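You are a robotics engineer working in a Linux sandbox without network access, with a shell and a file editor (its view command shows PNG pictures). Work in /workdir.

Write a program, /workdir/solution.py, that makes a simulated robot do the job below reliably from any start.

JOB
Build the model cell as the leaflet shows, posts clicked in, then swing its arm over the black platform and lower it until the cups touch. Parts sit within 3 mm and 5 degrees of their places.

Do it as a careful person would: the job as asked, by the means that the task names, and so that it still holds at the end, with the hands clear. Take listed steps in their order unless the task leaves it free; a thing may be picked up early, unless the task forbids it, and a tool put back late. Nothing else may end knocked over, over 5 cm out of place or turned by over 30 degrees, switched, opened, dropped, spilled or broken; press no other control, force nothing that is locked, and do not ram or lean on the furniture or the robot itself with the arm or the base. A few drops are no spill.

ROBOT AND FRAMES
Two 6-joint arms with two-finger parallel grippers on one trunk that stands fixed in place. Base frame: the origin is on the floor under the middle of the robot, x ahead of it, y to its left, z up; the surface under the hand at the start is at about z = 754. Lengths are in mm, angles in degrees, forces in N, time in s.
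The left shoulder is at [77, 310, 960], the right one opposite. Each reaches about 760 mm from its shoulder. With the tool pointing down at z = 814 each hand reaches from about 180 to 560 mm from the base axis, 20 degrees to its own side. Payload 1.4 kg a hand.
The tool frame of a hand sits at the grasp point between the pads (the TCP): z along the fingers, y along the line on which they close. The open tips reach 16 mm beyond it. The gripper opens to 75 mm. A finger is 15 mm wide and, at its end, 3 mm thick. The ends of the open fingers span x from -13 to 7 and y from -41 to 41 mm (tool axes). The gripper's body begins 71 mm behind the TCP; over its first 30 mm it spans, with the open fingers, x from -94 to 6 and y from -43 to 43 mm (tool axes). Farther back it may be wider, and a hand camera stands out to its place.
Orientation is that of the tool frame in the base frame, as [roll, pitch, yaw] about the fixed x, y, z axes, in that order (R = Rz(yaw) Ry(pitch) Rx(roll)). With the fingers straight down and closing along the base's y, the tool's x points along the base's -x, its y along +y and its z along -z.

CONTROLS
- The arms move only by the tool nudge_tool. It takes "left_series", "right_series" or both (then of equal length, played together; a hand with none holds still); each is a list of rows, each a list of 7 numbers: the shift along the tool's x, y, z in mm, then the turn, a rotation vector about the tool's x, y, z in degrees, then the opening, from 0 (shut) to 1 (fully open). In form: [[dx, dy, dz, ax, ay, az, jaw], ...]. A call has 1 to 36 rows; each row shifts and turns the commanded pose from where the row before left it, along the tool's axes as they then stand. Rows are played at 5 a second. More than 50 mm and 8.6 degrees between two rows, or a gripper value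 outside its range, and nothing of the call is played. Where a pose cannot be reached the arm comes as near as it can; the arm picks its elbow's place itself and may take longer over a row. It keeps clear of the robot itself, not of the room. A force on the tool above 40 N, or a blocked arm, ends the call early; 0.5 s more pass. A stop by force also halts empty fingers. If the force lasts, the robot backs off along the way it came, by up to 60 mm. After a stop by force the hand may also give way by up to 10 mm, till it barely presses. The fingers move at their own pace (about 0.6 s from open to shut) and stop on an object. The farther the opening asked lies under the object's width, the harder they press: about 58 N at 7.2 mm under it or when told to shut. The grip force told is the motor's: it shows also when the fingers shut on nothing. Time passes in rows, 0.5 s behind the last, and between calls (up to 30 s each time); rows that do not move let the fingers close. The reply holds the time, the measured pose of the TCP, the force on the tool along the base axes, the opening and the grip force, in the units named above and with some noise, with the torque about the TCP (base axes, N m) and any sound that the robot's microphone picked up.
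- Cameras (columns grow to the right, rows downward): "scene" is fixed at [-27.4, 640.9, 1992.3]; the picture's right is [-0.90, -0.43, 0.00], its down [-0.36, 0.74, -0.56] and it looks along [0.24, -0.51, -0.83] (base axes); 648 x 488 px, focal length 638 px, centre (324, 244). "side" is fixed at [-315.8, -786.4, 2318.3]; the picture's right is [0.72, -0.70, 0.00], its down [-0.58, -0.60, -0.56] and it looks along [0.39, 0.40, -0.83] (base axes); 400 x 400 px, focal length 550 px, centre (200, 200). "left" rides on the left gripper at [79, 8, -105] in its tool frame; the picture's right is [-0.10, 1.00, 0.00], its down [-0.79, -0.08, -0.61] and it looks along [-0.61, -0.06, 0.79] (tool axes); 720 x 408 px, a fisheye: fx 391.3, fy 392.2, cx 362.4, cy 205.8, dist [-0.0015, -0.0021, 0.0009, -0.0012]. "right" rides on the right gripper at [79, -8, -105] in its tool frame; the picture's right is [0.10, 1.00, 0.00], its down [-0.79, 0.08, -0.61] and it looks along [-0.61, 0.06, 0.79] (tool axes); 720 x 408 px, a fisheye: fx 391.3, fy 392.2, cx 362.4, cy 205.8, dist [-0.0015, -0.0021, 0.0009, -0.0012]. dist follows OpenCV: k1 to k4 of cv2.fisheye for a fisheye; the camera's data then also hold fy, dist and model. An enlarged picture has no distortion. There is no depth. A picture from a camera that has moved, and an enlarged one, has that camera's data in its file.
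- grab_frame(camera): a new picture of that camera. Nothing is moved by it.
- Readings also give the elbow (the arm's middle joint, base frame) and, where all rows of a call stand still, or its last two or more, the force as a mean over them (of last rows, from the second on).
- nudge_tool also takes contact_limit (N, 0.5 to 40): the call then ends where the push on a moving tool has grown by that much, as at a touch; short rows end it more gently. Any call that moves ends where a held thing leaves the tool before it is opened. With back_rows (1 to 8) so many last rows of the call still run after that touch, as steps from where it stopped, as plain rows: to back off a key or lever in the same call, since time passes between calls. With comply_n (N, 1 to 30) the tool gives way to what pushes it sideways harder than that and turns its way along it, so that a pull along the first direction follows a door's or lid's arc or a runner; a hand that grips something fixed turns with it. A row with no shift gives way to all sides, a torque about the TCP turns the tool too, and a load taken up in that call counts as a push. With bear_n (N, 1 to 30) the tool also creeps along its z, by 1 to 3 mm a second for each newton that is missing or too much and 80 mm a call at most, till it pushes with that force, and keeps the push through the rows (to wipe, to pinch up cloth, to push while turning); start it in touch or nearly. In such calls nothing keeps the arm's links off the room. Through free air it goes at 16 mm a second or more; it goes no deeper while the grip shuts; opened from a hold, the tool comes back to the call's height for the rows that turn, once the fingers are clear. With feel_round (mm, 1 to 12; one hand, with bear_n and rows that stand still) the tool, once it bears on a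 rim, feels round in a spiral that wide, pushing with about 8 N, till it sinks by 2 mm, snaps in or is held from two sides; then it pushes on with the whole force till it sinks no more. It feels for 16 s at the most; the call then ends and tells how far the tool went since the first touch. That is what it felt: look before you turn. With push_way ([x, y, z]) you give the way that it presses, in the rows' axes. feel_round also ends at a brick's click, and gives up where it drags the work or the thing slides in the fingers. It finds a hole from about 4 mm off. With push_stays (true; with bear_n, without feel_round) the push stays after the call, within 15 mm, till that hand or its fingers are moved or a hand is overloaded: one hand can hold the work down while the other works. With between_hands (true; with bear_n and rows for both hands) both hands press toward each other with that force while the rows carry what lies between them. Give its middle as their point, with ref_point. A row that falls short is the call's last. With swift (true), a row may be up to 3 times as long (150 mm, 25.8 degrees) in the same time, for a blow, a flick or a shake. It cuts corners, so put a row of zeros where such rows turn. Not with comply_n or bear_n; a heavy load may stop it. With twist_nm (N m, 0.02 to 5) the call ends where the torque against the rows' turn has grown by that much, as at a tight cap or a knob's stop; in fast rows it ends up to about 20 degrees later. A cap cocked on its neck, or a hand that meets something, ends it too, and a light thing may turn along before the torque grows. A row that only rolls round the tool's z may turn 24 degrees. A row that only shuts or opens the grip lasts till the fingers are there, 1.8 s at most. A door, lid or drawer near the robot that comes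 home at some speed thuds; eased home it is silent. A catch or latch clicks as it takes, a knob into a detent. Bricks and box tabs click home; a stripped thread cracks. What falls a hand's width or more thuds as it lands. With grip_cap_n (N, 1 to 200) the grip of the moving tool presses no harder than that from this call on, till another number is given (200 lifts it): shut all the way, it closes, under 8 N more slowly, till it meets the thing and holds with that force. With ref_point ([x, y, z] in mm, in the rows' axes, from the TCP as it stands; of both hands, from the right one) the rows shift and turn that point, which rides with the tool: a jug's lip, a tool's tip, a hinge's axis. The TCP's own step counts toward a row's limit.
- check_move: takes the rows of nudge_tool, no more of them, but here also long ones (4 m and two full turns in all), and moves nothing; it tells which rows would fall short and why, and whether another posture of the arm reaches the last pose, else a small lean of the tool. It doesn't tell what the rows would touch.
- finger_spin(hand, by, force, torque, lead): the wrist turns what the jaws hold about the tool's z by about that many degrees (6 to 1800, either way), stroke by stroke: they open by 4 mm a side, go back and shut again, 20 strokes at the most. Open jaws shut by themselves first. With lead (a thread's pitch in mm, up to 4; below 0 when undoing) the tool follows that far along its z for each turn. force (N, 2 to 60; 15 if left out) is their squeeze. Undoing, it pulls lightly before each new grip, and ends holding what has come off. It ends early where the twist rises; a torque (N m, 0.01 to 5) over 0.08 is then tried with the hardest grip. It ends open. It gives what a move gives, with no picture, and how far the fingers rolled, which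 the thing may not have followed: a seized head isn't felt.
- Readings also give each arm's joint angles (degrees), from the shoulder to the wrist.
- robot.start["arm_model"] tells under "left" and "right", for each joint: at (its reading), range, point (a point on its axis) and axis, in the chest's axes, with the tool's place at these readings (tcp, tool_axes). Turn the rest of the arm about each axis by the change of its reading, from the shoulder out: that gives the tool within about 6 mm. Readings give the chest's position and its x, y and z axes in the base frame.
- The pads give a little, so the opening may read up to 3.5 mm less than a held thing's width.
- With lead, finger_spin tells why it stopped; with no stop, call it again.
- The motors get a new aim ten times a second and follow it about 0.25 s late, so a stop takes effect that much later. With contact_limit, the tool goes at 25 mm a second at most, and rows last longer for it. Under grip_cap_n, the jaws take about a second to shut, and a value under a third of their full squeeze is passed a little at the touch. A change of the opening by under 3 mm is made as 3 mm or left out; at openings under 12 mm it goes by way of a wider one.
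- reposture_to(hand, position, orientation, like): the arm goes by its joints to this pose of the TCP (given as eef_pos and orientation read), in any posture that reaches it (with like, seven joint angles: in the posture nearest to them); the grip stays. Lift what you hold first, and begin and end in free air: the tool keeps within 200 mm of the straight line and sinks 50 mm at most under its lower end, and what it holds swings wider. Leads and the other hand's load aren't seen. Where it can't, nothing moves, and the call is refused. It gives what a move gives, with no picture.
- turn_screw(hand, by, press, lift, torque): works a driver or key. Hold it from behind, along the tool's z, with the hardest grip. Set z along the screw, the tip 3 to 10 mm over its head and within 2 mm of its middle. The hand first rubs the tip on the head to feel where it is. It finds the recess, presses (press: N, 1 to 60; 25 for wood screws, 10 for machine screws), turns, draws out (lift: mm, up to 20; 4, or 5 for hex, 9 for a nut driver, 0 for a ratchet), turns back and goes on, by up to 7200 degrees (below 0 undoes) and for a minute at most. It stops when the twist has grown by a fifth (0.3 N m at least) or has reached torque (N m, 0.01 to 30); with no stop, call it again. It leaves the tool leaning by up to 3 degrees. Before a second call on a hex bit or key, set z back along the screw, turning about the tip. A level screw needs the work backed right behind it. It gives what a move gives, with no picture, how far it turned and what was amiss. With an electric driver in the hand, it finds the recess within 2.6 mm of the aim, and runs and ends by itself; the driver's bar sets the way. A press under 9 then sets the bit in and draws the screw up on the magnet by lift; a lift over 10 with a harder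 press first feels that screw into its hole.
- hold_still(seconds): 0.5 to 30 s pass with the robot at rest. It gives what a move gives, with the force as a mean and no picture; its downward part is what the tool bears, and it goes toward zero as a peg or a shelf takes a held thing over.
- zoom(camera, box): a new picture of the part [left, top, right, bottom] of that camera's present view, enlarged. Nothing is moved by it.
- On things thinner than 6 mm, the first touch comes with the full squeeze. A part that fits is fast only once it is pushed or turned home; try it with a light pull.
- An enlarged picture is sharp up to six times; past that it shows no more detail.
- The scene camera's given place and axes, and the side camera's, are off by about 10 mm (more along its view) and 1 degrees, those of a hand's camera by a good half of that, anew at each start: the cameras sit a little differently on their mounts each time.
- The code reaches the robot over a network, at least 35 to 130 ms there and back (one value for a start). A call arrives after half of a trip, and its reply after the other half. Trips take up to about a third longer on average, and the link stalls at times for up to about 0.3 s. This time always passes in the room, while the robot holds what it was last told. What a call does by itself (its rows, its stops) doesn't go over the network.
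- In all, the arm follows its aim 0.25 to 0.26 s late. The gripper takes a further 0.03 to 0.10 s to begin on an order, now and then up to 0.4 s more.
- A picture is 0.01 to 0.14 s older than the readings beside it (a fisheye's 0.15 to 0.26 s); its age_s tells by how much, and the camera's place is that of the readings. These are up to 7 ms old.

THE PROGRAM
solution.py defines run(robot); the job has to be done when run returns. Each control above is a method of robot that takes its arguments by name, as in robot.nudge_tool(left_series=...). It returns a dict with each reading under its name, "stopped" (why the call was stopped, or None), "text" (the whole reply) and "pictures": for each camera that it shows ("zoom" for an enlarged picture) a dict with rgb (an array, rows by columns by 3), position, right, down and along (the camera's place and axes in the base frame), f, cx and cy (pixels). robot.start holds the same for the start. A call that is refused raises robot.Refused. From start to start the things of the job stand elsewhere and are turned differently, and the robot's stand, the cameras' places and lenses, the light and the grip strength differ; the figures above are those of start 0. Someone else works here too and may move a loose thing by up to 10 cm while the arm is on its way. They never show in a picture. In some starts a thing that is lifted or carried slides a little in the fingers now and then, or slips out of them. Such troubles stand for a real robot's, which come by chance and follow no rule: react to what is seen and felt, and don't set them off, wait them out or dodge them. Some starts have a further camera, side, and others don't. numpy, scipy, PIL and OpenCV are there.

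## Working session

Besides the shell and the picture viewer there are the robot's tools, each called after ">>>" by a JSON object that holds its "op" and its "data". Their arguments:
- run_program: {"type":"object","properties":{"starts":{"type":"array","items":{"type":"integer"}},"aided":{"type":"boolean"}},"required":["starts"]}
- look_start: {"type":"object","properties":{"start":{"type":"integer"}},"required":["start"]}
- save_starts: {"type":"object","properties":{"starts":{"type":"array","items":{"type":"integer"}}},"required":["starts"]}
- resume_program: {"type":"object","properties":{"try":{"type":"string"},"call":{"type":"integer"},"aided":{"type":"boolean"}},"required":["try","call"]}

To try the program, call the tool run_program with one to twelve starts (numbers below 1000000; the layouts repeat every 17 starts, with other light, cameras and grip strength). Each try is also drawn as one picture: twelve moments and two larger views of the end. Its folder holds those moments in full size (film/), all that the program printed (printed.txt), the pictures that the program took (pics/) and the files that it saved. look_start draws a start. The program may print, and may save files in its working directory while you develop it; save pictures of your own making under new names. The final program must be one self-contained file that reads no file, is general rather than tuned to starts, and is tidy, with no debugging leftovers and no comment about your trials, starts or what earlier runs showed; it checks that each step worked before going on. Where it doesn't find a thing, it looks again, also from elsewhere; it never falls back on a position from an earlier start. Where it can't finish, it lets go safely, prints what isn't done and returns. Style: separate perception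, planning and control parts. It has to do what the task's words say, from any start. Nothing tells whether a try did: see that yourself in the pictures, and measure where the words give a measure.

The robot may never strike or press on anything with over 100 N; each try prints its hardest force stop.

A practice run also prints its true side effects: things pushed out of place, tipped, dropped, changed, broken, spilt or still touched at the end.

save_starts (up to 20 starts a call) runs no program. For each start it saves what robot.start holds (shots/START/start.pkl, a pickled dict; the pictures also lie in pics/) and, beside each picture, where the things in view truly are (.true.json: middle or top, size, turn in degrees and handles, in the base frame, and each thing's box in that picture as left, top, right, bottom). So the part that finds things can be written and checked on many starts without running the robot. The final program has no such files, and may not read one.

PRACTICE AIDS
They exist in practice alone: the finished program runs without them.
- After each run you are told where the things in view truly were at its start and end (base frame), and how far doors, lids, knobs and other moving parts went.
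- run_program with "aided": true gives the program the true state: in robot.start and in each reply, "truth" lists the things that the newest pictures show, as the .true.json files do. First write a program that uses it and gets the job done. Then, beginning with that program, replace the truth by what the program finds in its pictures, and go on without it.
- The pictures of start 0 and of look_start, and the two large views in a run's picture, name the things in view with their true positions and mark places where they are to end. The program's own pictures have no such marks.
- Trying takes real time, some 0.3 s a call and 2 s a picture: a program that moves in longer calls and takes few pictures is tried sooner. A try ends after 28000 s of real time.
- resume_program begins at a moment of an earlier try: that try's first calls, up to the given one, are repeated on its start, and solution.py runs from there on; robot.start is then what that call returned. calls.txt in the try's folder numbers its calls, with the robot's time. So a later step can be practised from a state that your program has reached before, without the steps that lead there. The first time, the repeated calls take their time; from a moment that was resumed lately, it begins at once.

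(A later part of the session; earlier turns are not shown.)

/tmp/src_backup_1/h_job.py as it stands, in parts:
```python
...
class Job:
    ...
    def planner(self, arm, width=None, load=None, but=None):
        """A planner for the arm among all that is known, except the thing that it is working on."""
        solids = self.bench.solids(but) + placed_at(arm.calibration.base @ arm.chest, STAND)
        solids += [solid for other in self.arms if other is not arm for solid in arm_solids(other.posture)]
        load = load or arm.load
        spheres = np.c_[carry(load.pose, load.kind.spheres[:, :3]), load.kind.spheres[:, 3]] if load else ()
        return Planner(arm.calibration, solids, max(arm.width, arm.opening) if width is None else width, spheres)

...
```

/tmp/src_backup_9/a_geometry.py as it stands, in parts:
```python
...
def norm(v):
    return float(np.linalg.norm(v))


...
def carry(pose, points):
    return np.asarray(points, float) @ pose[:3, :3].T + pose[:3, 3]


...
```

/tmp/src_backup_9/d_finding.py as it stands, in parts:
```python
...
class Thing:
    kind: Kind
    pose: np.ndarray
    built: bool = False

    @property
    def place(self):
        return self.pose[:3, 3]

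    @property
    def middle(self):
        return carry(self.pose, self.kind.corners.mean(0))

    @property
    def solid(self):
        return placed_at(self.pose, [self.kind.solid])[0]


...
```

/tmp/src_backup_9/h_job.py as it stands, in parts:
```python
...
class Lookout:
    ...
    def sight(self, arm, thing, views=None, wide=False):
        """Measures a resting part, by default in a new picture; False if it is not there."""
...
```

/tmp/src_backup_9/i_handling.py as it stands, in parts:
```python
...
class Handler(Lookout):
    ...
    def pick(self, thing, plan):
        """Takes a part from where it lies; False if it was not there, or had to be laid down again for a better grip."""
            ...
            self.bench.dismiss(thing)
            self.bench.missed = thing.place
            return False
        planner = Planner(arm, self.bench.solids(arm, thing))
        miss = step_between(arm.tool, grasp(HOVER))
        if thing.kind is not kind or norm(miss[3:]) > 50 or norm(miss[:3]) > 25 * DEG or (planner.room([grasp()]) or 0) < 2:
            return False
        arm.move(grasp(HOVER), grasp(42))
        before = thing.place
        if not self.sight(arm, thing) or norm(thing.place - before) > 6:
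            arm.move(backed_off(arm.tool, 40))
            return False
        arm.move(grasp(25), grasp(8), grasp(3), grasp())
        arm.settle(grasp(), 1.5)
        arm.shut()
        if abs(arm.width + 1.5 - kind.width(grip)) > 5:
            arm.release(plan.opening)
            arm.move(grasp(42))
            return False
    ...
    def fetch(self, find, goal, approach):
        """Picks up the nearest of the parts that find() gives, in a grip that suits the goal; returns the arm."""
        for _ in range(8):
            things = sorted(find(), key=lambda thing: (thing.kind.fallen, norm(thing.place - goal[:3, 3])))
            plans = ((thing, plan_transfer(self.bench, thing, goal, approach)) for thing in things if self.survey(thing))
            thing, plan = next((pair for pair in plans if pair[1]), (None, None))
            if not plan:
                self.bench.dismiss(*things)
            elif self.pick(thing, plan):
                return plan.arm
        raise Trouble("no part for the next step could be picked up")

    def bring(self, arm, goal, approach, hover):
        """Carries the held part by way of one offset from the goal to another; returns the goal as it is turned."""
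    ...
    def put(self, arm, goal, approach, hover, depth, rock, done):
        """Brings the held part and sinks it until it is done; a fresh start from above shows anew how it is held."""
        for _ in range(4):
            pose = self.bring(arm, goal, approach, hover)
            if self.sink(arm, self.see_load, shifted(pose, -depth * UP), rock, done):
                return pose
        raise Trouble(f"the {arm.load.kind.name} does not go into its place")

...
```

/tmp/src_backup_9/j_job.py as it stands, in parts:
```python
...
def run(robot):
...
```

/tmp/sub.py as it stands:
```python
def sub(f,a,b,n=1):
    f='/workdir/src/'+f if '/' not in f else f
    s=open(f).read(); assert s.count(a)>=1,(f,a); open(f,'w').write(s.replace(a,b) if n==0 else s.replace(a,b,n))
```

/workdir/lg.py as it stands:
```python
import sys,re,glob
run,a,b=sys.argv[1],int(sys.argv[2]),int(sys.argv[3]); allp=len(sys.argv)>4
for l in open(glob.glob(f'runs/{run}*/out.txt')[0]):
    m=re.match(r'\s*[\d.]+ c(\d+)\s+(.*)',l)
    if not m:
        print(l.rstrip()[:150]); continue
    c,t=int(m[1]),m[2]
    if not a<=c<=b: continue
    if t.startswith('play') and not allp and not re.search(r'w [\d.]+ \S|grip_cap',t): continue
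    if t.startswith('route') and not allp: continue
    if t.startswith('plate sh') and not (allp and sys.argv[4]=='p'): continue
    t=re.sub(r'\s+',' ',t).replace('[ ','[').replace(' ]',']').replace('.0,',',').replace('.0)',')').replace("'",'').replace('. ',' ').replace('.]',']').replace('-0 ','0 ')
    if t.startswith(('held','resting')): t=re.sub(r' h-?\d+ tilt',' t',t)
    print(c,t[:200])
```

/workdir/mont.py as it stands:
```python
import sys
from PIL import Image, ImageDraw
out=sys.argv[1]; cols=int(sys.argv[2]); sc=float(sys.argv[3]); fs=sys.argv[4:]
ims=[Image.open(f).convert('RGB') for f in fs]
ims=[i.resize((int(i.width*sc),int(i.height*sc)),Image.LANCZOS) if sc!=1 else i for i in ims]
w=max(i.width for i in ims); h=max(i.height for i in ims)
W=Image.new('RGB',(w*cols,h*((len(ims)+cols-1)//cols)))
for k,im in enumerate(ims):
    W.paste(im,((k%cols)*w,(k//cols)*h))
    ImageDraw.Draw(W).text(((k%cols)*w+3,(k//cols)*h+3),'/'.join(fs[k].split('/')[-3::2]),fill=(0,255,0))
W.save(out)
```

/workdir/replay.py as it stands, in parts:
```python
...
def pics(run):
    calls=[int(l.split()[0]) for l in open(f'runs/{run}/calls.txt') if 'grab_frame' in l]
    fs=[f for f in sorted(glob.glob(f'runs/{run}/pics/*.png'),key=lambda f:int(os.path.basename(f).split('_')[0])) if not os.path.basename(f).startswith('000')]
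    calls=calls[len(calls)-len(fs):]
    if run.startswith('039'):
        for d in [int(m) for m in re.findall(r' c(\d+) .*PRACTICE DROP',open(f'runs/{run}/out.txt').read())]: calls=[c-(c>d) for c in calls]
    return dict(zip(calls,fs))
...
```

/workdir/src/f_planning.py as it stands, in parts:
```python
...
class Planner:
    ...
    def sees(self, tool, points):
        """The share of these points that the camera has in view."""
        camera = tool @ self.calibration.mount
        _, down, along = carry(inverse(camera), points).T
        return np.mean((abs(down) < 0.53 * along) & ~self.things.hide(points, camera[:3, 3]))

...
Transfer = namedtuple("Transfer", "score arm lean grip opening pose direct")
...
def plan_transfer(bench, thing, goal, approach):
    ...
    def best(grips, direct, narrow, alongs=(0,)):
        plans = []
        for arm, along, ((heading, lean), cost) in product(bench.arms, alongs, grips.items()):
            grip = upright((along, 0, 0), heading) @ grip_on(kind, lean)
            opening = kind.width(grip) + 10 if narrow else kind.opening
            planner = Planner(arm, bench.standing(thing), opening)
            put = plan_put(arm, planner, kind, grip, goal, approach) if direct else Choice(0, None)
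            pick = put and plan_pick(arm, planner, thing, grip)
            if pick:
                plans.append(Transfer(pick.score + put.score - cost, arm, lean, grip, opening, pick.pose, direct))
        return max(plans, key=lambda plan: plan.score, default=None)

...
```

```bash
cd /workdir && python3 mont.py v/a.png 2 1 runs/040_start68/fit_129.jpg runs/040_start68/fit_131.jpg runs/040_start68/fit_134.jpg runs/040_start68/fit_136.jpg && ls -la v/a.png; cat src/c_vision.py
```

```text
-rw-r--r-- 1 agent agent 2772330 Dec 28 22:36 v/a.png
# ---------------------------------------------------------------------------------------------
# Perception: pictures, colours and the fitting of outlines
# ---------------------------------------------------------------------------------------------

GAMMA = 2.0


class Colours:
    """Soft colour classes of an array of RGB values, judged against the table's colour in the same picture."""

    def __init__(self, rgb, table):
        self.rgb = rgb
        logs = np.log((rgb + 4) / (table + 4))
        self.warm = logs[..., 0] - logs[..., 1]
        self.golden = logs[..., 1] - logs[..., 2]
        self.light = rgb.max(-1) / table.max()

    @cached_property
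    def red(self):
        return ramp(self.warm - 0.5 * np.maximum(self.golden + 0.14, 0), 0.37, 0.57) * ramp(self.light, 0.15, 0.25)

    @cached_property
    def yellow(self):
        return ramp(self.golden, 0.15, 0.25) * ramp(self.warm, 0.7, 0.55) * ramp(self.light, 0.2, 0.3)

    @cached_property
    def black(self):
        tint = 0.2 * ramp(self.light, 0.45, 0.3)
        return ramp(self.light, 0.75, 0.55) * ramp(self.warm - tint, 0.5, 0.35) * ramp(self.golden - tint, 0.25, 0.15)

    @cached_property
    def white(self):
        return ramp(self.light, 0.6, 0.8) * ramp(abs(self.warm), 0.25, 0.15) * ramp(self.golden, -0.035, -0.065)

    @cached_property
    def bare(self):
        return ramp(self.light, 0.45, 0.6) * ramp(abs(self.warm), 0.25, 0.15) * ramp(abs(self.golden - 0.05), 0.115, 0.085)

    @cached_property
    def empty(self):
        return np.maximum(self.bare, self.red)


def red_inside(inner, outer):
    return inner.red * (1 - outer.red) * (1 - outer.yellow)


def red_top(inner, outer):
    return inner.red * ramp(outer.warm, 0.25, 0.45) * ramp(outer.rgb[..., 0] / (inner.rgb[..., 0] + 1), 0.9, 0.8)


def dark_on_table(inner, outer):
    return (1 - outer.red) * (1 - outer.yellow) * ramp(inner.rgb[..., 1] / (outer.rgb[..., 1] + 1), 0.8, 0.6)


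def dark_on_red(inner, outer):
    return outer.red * ramp(inner.rgb[..., 0] / (outer.rgb[..., 0] + 1), 0.75, 0.6) * (1 - inner.yellow)


def yellow_inside(inner, outer):
    return inner.yellow * (1 - outer.yellow)


def sheen_inside(inner, outer):
    return (1 - outer.yellow) * (1 - inner.red) * (1 - inner.white) * ramp(inner.golden - outer.golden, -0.02, 0.05)


def white_inside(inner, outer):
    return (1 - inner.red) * (1 - inner.yellow) * (1 - outer.white) * ramp(inner.rgb[..., 2] / (outer.rgb[..., 2] + 1), 1.1, 1.3)


def black_inside(inner, outer):
    return inner.black * ramp(inner.light / (outer.light + 0.01), 0.85, 0.65)


def glossy_inside(inner, outer):
    """Black that may mirror the red plate; not next to a cheese, whose mirror image blurs the edge."""
    return np.maximum(black_inside(inner, outer), dark_on_red(inner, outer)) * (1 - outer.yellow)


def grey_inside(inner, outer):
    return ramp(inner.golden, -0.08, -0.14) * (1 - inner.red) * ramp(inner.light, 0.2, 0.3) * ramp(inner.light, 1.5, 1.2)


class View:
    """A picture with its lens and the camera's pose in the cell's frame."""

    def __init__(self, picture):
        self.linear = cv2.GaussianBlur((picture["rgb"].astype(np.float32) / 255) ** GAMMA, (0, 0), 0.6)
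        self.rgb = 255 * self.linear ** (1 / GAMMA)
        self.size = vec(*self.rgb.shape[1::-1])
        self.focal = vec(picture["f"], picture.get("fy", picture["f"]))
        self.centre = vec(picture["cx"], picture["cy"])
        self.fisheye = picture["dist"] if picture.get("model") == "fisheye" else None
        u, _, vt = np.linalg.svd(np.stack([picture["right"], picture["down"], picture["along"]], 1))
        self.told_pose = frame(picture["position"], u @ vt)
        self.pose = self.told_pose
        self.hidden = np.zeros(self.rgb.shape[:2], np.uint8)

    @cached_property
    def table(self):
        """The table's colour."""
        sample = Colours(self.rgb[::4, ::4], np.full(3, 255.0))
        beige = (sample.golden > 0.05) & (sample.golden < 0.32) & (abs(sample.warm) < 0.25) & (sample.light > 0.3)
        return np.median(sample.rgb[beige], 0) if beige.mean() > 0.03 else vec(150, 142, 123)

    @cached_property
    def colours(self):
        return Colours(self.rgb, self.table)

    def pixels(self, points):
        """Where points given in the camera's axes show."""
        if self.fisheye is None:
            scale = 1 / np.maximum(points[..., 2], 1e-3)
        else:
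            radius = np.hypot(points[..., 0], points[..., 1]) + 1e-9
            angle = np.minimum(np.arctan2(radius, points[..., 2]), 1.5)
            scale = angle * np.polyval([*self.fisheye[::-1], 1], angle * angle) / radius
        return points[..., :2] * scale[..., None] * self.focal + self.centre

    def project(self, points):
        return self.pixels(carry(inverse(self.pose), points))

    def hide(self, points):
        """Leaves out the part of the picture that a convex body covers."""
        rim = np.round(np.clip(self.project(points), -3000, 3000)).astype(np.int32)
        cv2.fillConvexPoly(self.hidden, cv2.convexHull(rim), 1)

    def without(self, bodies):
        """A copy with some convex bodies left out."""
        view = copy(self)
        view.hidden = self.hidden.copy()
        for points in bodies:
            view.hide(points)
        return view

    def shows(self, pixels, margin=3):
        inside = np.all((pixels > margin) & (pixels < self.size - margin), -1)
        column, row = np.moveaxis(np.clip(pixels, 0, self.size - 1).astype(int), -1, 0)
        return inside & (self.hidden[row, column] == 0)

    def sample(self, image, pixels):
        """Values of an image of this view's size at an array of pixels, rows by columns by 2."""
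        pixels = (pixels - 0.5).astype(np.float32)
        return cv2.remap(image, pixels[..., 0], pixels[..., 1], cv2.INTER_LINEAR, borderMode=cv2.BORDER_REPLICATE)


# Points on an outline, the outline's direction there, a direction out of the body, and the colours expected.
Edge = namedtuple("Edge", "points along outward cue")


class Fit(namedtuple("Fit", "x information count sought weakest")):
    """Fitted values, with how many of the outline's points were found in place, and how well its worst edge shows."""

    @property
    def share(self):
        return self.count / max(self.sought, 1)


def straight_edge(start, end, outward, cue, spacing):
    count = max(int(norm(end - start) / spacing), 1)
    points = start + (np.arange(count)[:, None] + 0.5) / count * (end - start)
    return Edge(points, np.tile(unit(end - start), (count, 1)), np.tile(outward, (count, 1)), cue)


def round_edge(middle, radius, cue, count):
    outward = ring(1, 0, count)
    return Edge(middle + radius * outward, np.cross(UP, outward), outward, cue)


def part_of(edge, keep):
    return Edge(edge.points[keep], edge.along[keep], edge.outward[keep], edge.cue)


def silhouette(bodies, cue, eye, spacing=1.5):
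    """The outline of some convex bodies (arrays of corners) as seen from the eye."""
    forward = unit(np.vstack(bodies).mean(0) - eye)
    across = np.linalg.svd(forward[None])[2][1:]

    def flat(points):
        return (1000 * ((points - eye) @ across.T) / ((points - eye) @ forward)[:, None]).astype(np.float32)

    hulls = [body[cv2.convexHull(flat(body), returnPoints=False)[:, 0]] for body in bodies]
    edges = []
    for hull in hulls:
        steps = np.roll(hull, -1, 0) - hull
        ends = np.cumsum(np.linalg.norm(steps, axis=1))
        marks = np.arange(spacing / 2, ends[-1], spacing)
        side = np.searchsorted(ends, marks)
        along = unit(steps[side])
        points = hull[side] + steps[side] - (ends[side] - marks)[:, None] * along
        outward = unit(np.cross(along, points - eye))
        outward *= np.sign(np.sum(outward * (points - hull.mean(0)), 1))[:, None]
        free = np.ones(len(points), bool)
        for other in (flat(h) for h in hulls if h is not hull):
            free &= [cv2.pointPolygonTest(other, tuple(p), False) < 0 for p in flat(points + 0.5 * outward).tolist()]
        edges.append(part_of(Edge(points, along, outward, cue), free))
    return edges


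def match_edge(view, edge, to_camera, reach):
    """Looks up to reach pixels to both sides of an edge's points for the step in colour that it should show.

    Returns the points that were found, their pixels and normals, and how many were looked for.
    """
    local = carry(to_camera, edge.points)
    pixels = view.pixels(local)
    seen = view.shows(pixels, 4) & (local[:, 2] > 20)
    edge, pixels = part_of(edge, seen), pixels[seen]
    if not len(pixels):
        return edge.points, pixels, pixels, 0
    along = unit(view.pixels(carry(to_camera, edge.points + 0.1 * edge.along)) - pixels)
    normal = along[:, ::-1] * (1, -1)
    normal *= np.sign(np.sum(normal * (view.pixels(carry(to_camera, edge.points + 0.1 * edge.outward)) - pixels), 1))[:, None]
    offsets = np.arange(-reach - 3, reach + 3.01, 0.5)
    line = pixels[:, None] + offsets[:, None] * normal[:, None]
    linear = sum(view.sample(view.linear, line + k * along[:, None]) for k in (-1, 0, 1)) / 3
    profile = 255 * linear ** (1 / GAMMA)
    inner, outer = (Colours(part, view.table) for part in (profile[:, 2:-10], profile[:, 10:-2]))
    jump = np.linalg.norm(linear[:, 8:-4] - linear[:, 4:-8], axis=-1) / (view.table.max() / 255) ** GAMMA
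    score = edge.cue(inner, outer) * np.sqrt(jump) * view.shows(line[:, 6:-6], 2)
    best = np.argmax(score * (1 - 0.6 * (offsets[6:-6] / reach) ** 2), 1)
    rows = np.arange(len(best))
    window = linear[rows[:, None], best[:, None] + np.arange(1, 12)]
    change = unit(window[:, 7] - window[:, 3])
    slope = np.sum(np.diff(window, axis=1) * change[:, None], -1)
    weight = np.maximum(slope - 0.35 * slope[:, 3:7].max(1, keepdims=True), 1e-9)
    offset = offsets[best + 6] + weight @ (np.arange(-4.5, 5) * 0.5) / weight.sum(1)
    found = score[rows, best] > 0.13
    return edge.points[found], (pixels + offset[:, None] * normal)[found], normal[found], len(pixels)


def fit_outline(views, outline, placed, prior, reaches, start=None, noise=1.0):
    """Finds the values x for which a body's outline lies best on the views' edges.

    placed(x, view) is the body's pose in the camera's axes, outline(eye) its edges as seen from
    a point in its own axes, and prior the information with which x is held to zero.
    """
    x = np.zeros(len(prior)) if start is None else np.array(start, float)
    deltas = np.minimum(1e-3 / np.sqrt(np.diag(prior)), 1e-2)
    for reach in reaches:
        matches, tally = [], []
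        for view in views:
            to_camera = placed(x, view)
            found = [match_edge(view, edge, to_camera, reach) for edge in outline(inverse(to_camera)[:3, 3])]
            matches.append((view, *(np.concatenate([f[k] for f in found]) for k in range(3))))
            tally += [(len(f[0]), f[3]) for f in found]

        def misses(values):
            return np.concatenate([np.sum((view.pixels(carry(placed(values, view), points)) - pixels) * normals, 1)
                                   for view, points, pixels, normals in matches])

        miss = misses(x)
        slopes = np.stack([(misses(x + step) - miss) / delta for step, delta in zip(np.diag(deltas), deltas)], 1)
        step = np.zeros_like(x)
        for scale in np.geomspace(reach / 2, max(reach / 8, 0.5), 8):
            weights = 1 / (1 + ((miss + slopes @ step) / scale) ** 2) ** 1.5 / max(noise, scale) ** 2
            information = slopes.T @ (slopes * weights[:, None])
            step = -np.linalg.solve(information + prior, slopes.T @ (weights * miss) + prior @ x)
        x = x + step
    shown, sought = np.array(tally).T
    return Fit(x, information, int(np.sum(abs(misses(x)) < 1.2)), sought.sum(), np.min((shown + 2) / (sought + 2)))


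def rectangle_sides(x0, x1, y0, y1, eye):
    """Each side as start, end, outward direction, and how far outside it the eye is for its height."""
    corners = [vec(x0, y0, 0), vec(x1, y0, 0), vec(x1, y1, 0), vec(x0, y1, 0)]
    for start, end in zip(corners, corners[1:] + corners[:1]):
        along = unit(end - start)
        outward = np.cross(along, UP)
        yield start + 4 * along, end - 4 * along, outward, (eye - start) @ outward / eye[2]


def plate_outline(eye, obstacles):
    """What shows of the plate's edges, the turret's black foot, the disc and the holes."""
    edges = []
    for start, end, outward, slant in rectangle_sides(*PLATE, eye):
        if slant < 0:
            edges.append(straight_edge(start, end, outward, red_inside, 5))
        elif slant > 0.2:
            edges.append(straight_edge(start, end, outward, red_top, 7))
            edges.append(straight_edge(start + TABLE_Z * UP, end + TABLE_Z * UP, outward, dark_on_table, 7))
    for start, end, outward, slant in rectangle_sides(-FOOT_HALF, FOOT_HALF, -FOOT_HALF, FOOT_HALF, eye):
        height = UP * (FOOT_Z if slant < 0 else 0)
        edges.append(straight_edge(start + height, end + height, outward, dark_on_red, 3))
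    edges.append(round_edge(DISC, DISC_RADIUS, dark_on_red, 48))
    edges += [round_edge(hole, HOLE_RADIUS, dark_on_red, 12) for hole in HOLES]
    return [part_of(edge, ~obstacles.hide(edge.points, eye)) for edge in edges]


def cheese_outline(eye):
    """The top is told apart because it looks grey from a low angle."""
    rim, = silhouette([CHEESE_BODY], yellow_inside, eye)
    top = rim.points[:, 2] > CHEESE_HEIGHT / 2
    return [part_of(rim, ~top), part_of(rim, top)._replace(cue=sheen_inside)]


def rolled_cheese_outline(eye):
    return silhouette([carry(ON_RIM, CHEESE_BODY)], yellow_inside, eye)


def post_sides(eye):
    rim, = silhouette([POST_BODY], glossy_inside, eye, 2.4)
    return [part_of(rim, (rim.points[:, 2] > 0.1) & (rim.points[:, 2] < POST_HEIGHT - POST_CAP - 8))]


def post_ends(eye):
    """The near edge of the black rod's foot, and its border with the white cap."""
    foot = round_edge(0 * UP, POST_RADIUS, glossy_inside, 60)
    cap = round_edge((POST_HEIGHT - POST_CAP) * UP, POST_RADIUS, white_inside, 48)
    foot, cap = (part_of(edge, edge.outward @ unit(eye * (1, 1, 0)) > 0.55) for edge in (foot, cap))
    return [edge._replace(outward=0 * edge.outward - UP) for edge in (foot, cap)]


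def post_outline(eye):
    return post_sides(eye) + post_ends(eye)


def lying_post_outline(eye):
    rim, = silhouette([carry(LYING, POST_BODY)], black_inside, eye)
    beyond_cap = carry(inverse(LYING), rim.points)[:, 2] - (POST_HEIGHT - POST_CAP)
    border = post_ends(carry(inverse(LYING), eye))[1]
    border = Edge(carry(LYING, border.points), border.along @ LYING[:3, :3].T, border.outward @ LYING[:3, :3].T, border.cue)
    return [part_of(rim, beyond_cap < -3), part_of(rim, beyond_cap > 3)._replace(cue=white_inside), border]


def platform_outline(eye):
    return silhouette(PLATFORM_BODIES, black_inside, eye)


def model_outline(eye):
    """The plain stretches of the model's upper arm and forearm, the end of its wrist, and its cups."""
    upper, fore, wrist = (silhouette([link], grey_inside, eye)[0] for link in MODEL_LINKS)
    return [part_of(upper, abs(upper.points[:, 2] - 130) < 35), part_of(fore, abs(fore.points[:, 0] - 70) < 30),
            part_of(wrist, wrist.points[:, 0] > 118), *silhouette(MODEL_CUPS, red_inside, eye)]


def finger_outline(width):
    """The edges of both fingers, in the tool's axes."""
    lines = [(FINGER_TIP, UP, 0.6), (FINGER_OUTER, vec(0, 1, 0), 2), (FINGER_INNER, vec(0, -1, 0), 2)]
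    edges = []
    for (line, outward, spacing), mirror in product(lines, (vec(1, 1, 1), vec(1, -1, 1))):
        corners = (np.array(line) + vec(0, width / 2, 0)) * mirror
        for start, end in zip(corners, corners[1:]):
            trim = 0.1 * (end - start)
            edges.append(straight_edge(start + trim, end - trim, outward * mirror, black_inside, spacing))
    return edges


def find_mount(view, told_mount):
    """The camera's true pose on the hand, from the open fingers in its picture, or None."""
    edges = finger_outline(JAW_SPAN)
    fits = [fit_outline([view], lambda eye: edges, lambda x, _: inverse(nudged(told_mount, x)),
                        spread(0.007, 0.007, 0.007, 6, 6, 6), (36, 24, 12, 6, 3, 3), np.r_[0, 0, 0, shift])
            for shift in (vec(0, 0, 0), 10 * told_mount[:3, 2], -10 * told_mount[:3, 2], vec(0, 8, 0), vec(0, -8, 0))]
    best = max(fits, key=lambda fit: fit.count)
    return nudged(told_mount, best.x) if best.share > 0.55 else None


def hide_hand(view, mount, width):
    """Marks the pixels that the hand itself covers."""
    finger = np.array([*FINGER_TIP, *FINGER_OUTER, vec(9, 25, -72), *FINGER_INNER[1:], vec(-95, 4, -50), vec(-95, 25, -72)])
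    finger += vec(0, width / 2, 0)
    pad = np.array([*FINGER_TIP, *FINGER_OUTER[:2], *FINGER_INNER[1:3]]) + vec(0, width / 2, 0)
    blade = finger[[3, 4, 5, 7, 8, 9, 10, 11]]
    rail = box_corners((-94, 9), (-62, 62), (-95, -62))
    for body in (pad, blade, pad * (1, -1, 1), blade * (1, -1, 1), rail):
        lines = np.concatenate([np.linspace(a, b, 8) for a, b in product(body, body)])
        local = carry(inverse(mount), lines)
        flat = (local[:, :2] / np.maximum(local[:, 2:], 5)).astype(np.float32)
        hull = local[cv2.convexHull(flat, returnPoints=False)[:, 0]]
        rim = np.concatenate([np.linspace(a, b, 12) for a, b in zip(hull, np.roll(hull, -1, 0))])
        cv2.fillPoly(view.hidden, [np.round(np.clip(view.pixels(rim), -3000, 3000)).astype(np.int32)], 1)
    grow = 2 * int(view.focal[0] / 130) + 1
    view.hidden = cv2.dilate(view.hidden, np.ones((grow, grow), np.uint8))
```

View /workdir/v/a.png

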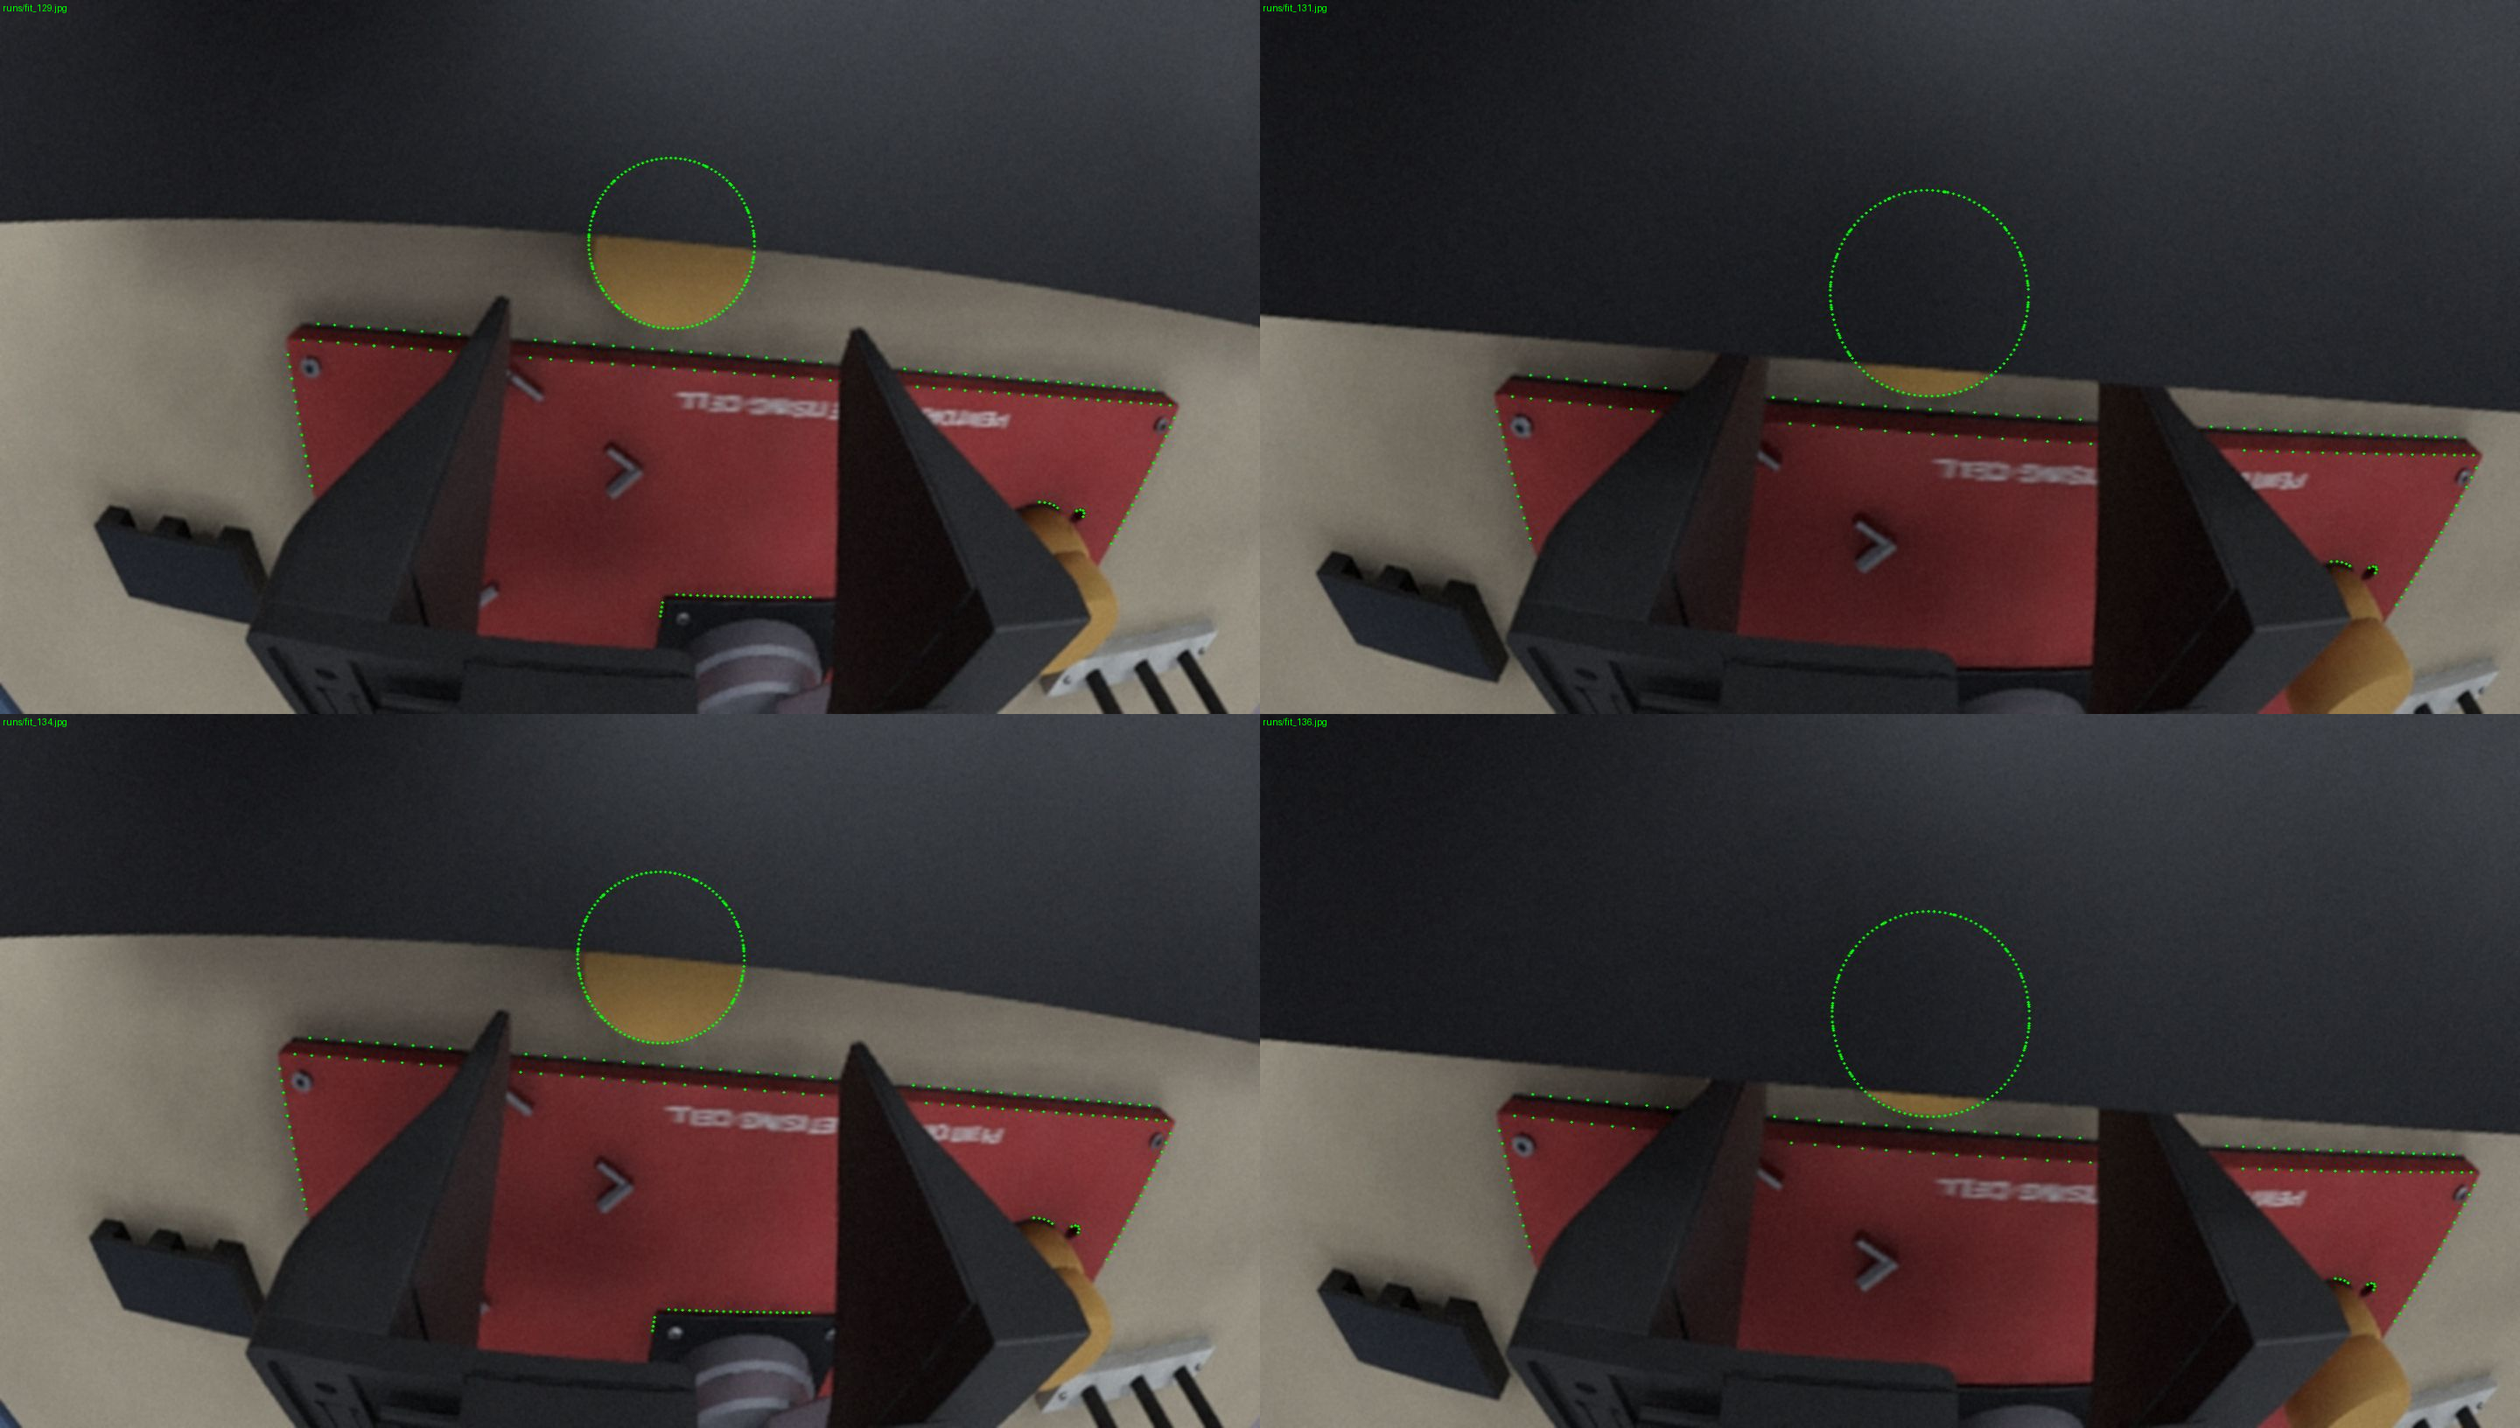

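```bash
cd /workdir && python3 - <<'EOF'
from sub import sub
sub('i_handling.py', """        before = thing.place
        if not self.sight(arm, thing) or norm(thing.place - before) > 6:
""", """        before, hidden = thing.place, planner.sees(arm.tool, carry(thing.pose, kind.spheres[:, :3])) < 0.5
        if not (self.sight(arm, thing) or hidden) or norm(thing.place - before) > 6:
""")
sub('i_handling.py', """            elif self.pick(thing, plan):
                return plan.arm
""", """            elif self.pick(thing, plan):
                return plan.arm
            else:
                thing.failed += ((plan.arm.side, plan.lean),)
""")
sub('d_finding.py', """    built: bool = False

    @property
    def place""", """    built: bool = False
    failed: tuple = ()  # the hand and its lean in each attempt to take it that came to nothing

    @property
    def place""")
sub('f_planning.py', """                plans.append(Transfer(pick.score + put.score - cost, arm, lean, grip, opening, pick.pose, direct))
""", """                score = pick.score + put.score - cost - 8 * thing.failed.count((arm.side, lean)) ** 2
                plans.append(Transfer(score, arm, lean, grip, opening, pick.pose, direct))
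""")
EOF
python3 ev.py 040_start71 280 345 | cut -c1-200 | head -70
```

```text
284 play r 2 p[-96.2 85.1 119.1] h60 l8 F [-1 -1 22] w 10.8 heard: snap
288 plan platform [-172 -279 -5] (348, right, 10, -120, 75) t0.3
291 plate None
291 resting platform [-172.1 -284.6 -5.1] *1.00/225 1.00/225 TRUE [-171 -283 -5] -31.0
291 stock [pl -172 -285]
293 plate None
293 resting platform [-171.9 -284.9 -5.3] *1.00/225 TRUE [-171 -283 -5] -31.0
296 play r 0 p[-170.5 -280.4 4] h-121 l10 w 53.3
298 plate None
299 play r 14 p[-111.2 -177.4 51.5] h-66 l9 F [-2 0 -1] w 0.0 stopped in row 9 (right hand): the held thing left the tool; 
299 TROUBLE Halted the right arm did not get through its move
303 stock []
322 plate None
330 play l 7 p[-312.3 431.3 223.8] h14 l4 F [0 0 1] w 26.6 left hand out of reach, approached as far as the arm can: row 6 (row 6: the arm would meet 
330 TROUBLE Halted the left arm did not get through its move
336 plate None
338 plate None
340 plate None
342 plate None
344 plate None
```

```bash
cd /workdir && python3 lg.py 040_start71 296 306 a | cut -c1-220; ls runs/040_start71/pics | sed -n '1,400p' | grep -E '^(30[0-9]|31[0-2])' 
```

```text
296 play r 0 {grip_cap_n: 200} p[-170.5 -280.4 4] h-121 l10 err [1.3 0 0.5] r0.3 F [0 0 -0] w 53.3
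297 play r 6 p[-171.5 -280.5 51.6] h-121 l10 err [-1.1 -0.1 -2.3] r0.3 F [0 0 -0] w 53.3
298 plate None
298 held platform [-174.9 -284.4 42] t [0.2 0] d [-0.2 0.2 -0.1 0.6 0.9 -0.7] *0.99/163 TRUE [-174 -282 42] -31.0
298 route 2 clear 47..30 q [1 20 124 31 98 36] t0.1
299 play r 14 p[-111.2 -177.4 51.5] h-66 l9 err [0 0 0] r0.0 F [-2 0 -1] w 0.0 stopped in row 9 (right hand): the held thing left the tool; the commanded pose is now the measured one
299 TROUBLE Halted the right arm did not get through its move
299 route 2 clear 35..89 q [-4 -5 121 63 95 34] t0.0
300 play r 6 p[-173 -127.4 172.3] h-40 l5 err [-0.1 -1.6 -1] r0.4 F [0 -1 -1] w 0.0
301 route 2 clear 88..89 q [-15 -5 121 63 90 -37] t0.0
302 play r 11 p[-187.3 -204.9 172.4] h20 l5 err [-0.5 0 -1] r0.4 F [1 1 0] w 0.0
303 stock [] t0.6
303 route 2 clear 88..81 q [-44 0 109 63 91 -11] t0.0
304 play r 10 p[-204 -317.1 204.8] h-35 l11 err [-0.1 1.5 -1] r0.3 F [-1 2 0] w 0.0
305 stock [] t0.3
306 stock [] t0.4
306 route 2 clear 81..39 q [-9 -13 120 71 93 -2] t0.0
307_right.json
307_right.png
310_right.json
310_right.png
```

```bash
cd /workdir && ls runs/040_start71 | grep -E 'fit_(30|31)' | tr '\n' ' '; python3 mont.py v/a.png 2 0.6 $(ls runs/040_start71/fit_30[1-9].jpg | head -4) && echo ok
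```

```text
ls: cannot access 'runs/040_start71/fit_30[1-9].jpg': No such file or directory
Traceback (most recent call last):
  File "/workdir/mont.py", line 6, in <module>
    w=max(i.width for i in ims); h=max(i.height for i in ims)
ValueError: max() iterable argument is empty
```

```bash
cd /workdir && cat replay.py | head -70; ls runs/040_start71 | head -30 | tr '\n' ' '; ls runs/040_start71/pics | wc -l;  ls runs/040_start71/pics | grep png | sed -n '150,175p' | tr '\n' ' '
```

```text
from lib import *
import os,re
def recs(run): return pickle.load(open(f'runs/{run}/rec.pkl','rb'))
def pics(run):
    calls=[int(l.split()[0]) for l in open(f'runs/{run}/calls.txt') if 'grab_frame' in l]
    fs=[f for f in sorted(glob.glob(f'runs/{run}/pics/*.png'),key=lambda f:int(os.path.basename(f).split('_')[0])) if not os.path.basename(f).startswith('000')]
    calls=calls[len(calls)-len(fs):]
    if run.startswith('039'):
        for d in [int(m) for m in re.findall(r' c(\d+) .*PRACTICE DROP',open(f'runs/{run}/out.txt').read())]: calls=[c-(c>d) for c in calls]
    return dict(zip(calls,fs))
def obst(d):
    o=Obstacles.__new__(Obstacles); vars(o).update(d); return o
def views_of_rec(m,P):
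    vs=[]
    for c,pose,h in zip(m['calls'],m['poses'],m['hidden']):
        v=View(load(P[c])); v.pose=pose; v.hidden=np.unpackbits(h)[:v.hidden.size].reshape(v.hidden.shape); vs.append(v)
    return vs
def measures(run,what=('held','resting'),kind=None):
    P=pics(run)
    for m in recs(run):
        if m['what'] in what and kind in (None,m['kind']): yield m,views_of_rec(m,P)
src=open('/workdir/src/z_dev.py').read(); exec(src[src.index('def _alive'):src.index("_wrap(Job, '__init__'")])
class FakeRobot:
    def __init__(s,run): s.P=pics(run); s.queue=[]
    def grab_frame(s,camera): return {'pictures':{camera:load(s.P[s.queue.pop(0)])}}
def job_at(run,call): return _alive(pickle.loads(pickle.load(open(f'runs/{run}/states.pkl','rb'))[call]),FakeRobot(run))
def show(bench): return [(x.kind.name, *x.place.round().tolist(), round(heading_of(x.pose[:,0]))) for x in bench.things]
calls.txt film film.png fit_019.jpg fit_022.jpg fit_024.jpg fit_029.jpg fit_031.jpg fit_033.jpg fit_035.jpg fit_039.jpg fit_041.jpg fit_043.jpg fit_047.jpg fit_049.jpg fit_051.jpg fit_053.jpg fit_055.jpg fit_059.jpg fit_061.jpg fit_063.jpg fit_068.jpg fit_070.jpg fit_072.jpg fit_074.jpg fit_076.jpg fit_078.jpg fit_082.jpg fit_087.jpg fit_090.jpg 346
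455_right.png 458_left.png 460_left.png 462_left.png 464_left.png 466_left.png 468_left.png 470_left.png 472_left.png 474_left.png 476_left.png 478_scene.png 479_scene.png 481_right.png 483_right.png 485_right.png 487_right.png 489_right.png 491_right.png 493_right.png 495_right.png 497_right.png 499_right.png 502_left.png 
```

```bash
cd /workdir && grep -n "PRACTICE DROP" runs/040_start71/out.txt | cut -c1-160; python3 - <<'EOF'
from replay import *
P=pics('040_start71')
print({c:os.path.basename(f) for c,f in P.items() if 296<=c<=312})
import subprocess
fs=[P[c] for c in sorted(P) if 300<=c<=309][:4]
subprocess.run(['python3','mont.py','v/a.png','2','1',*fs])
EOF
```

```text
167: 368.0 c100    play l 8  p[-20.2 124.2 138.3] h-150 l-10 err [0. 0. 0.] r0.0 F [-1.  2. -0.] w 0.0 stopped: PRACTICE DROP
{298: '340_right.png', 301: '343_right.png', 303: '345_right.png', 305: '347_scene.png', 306: '348_scene.png', 308: '350_right.png', 310: '352_right.png', 312: '354_right.png'}
```

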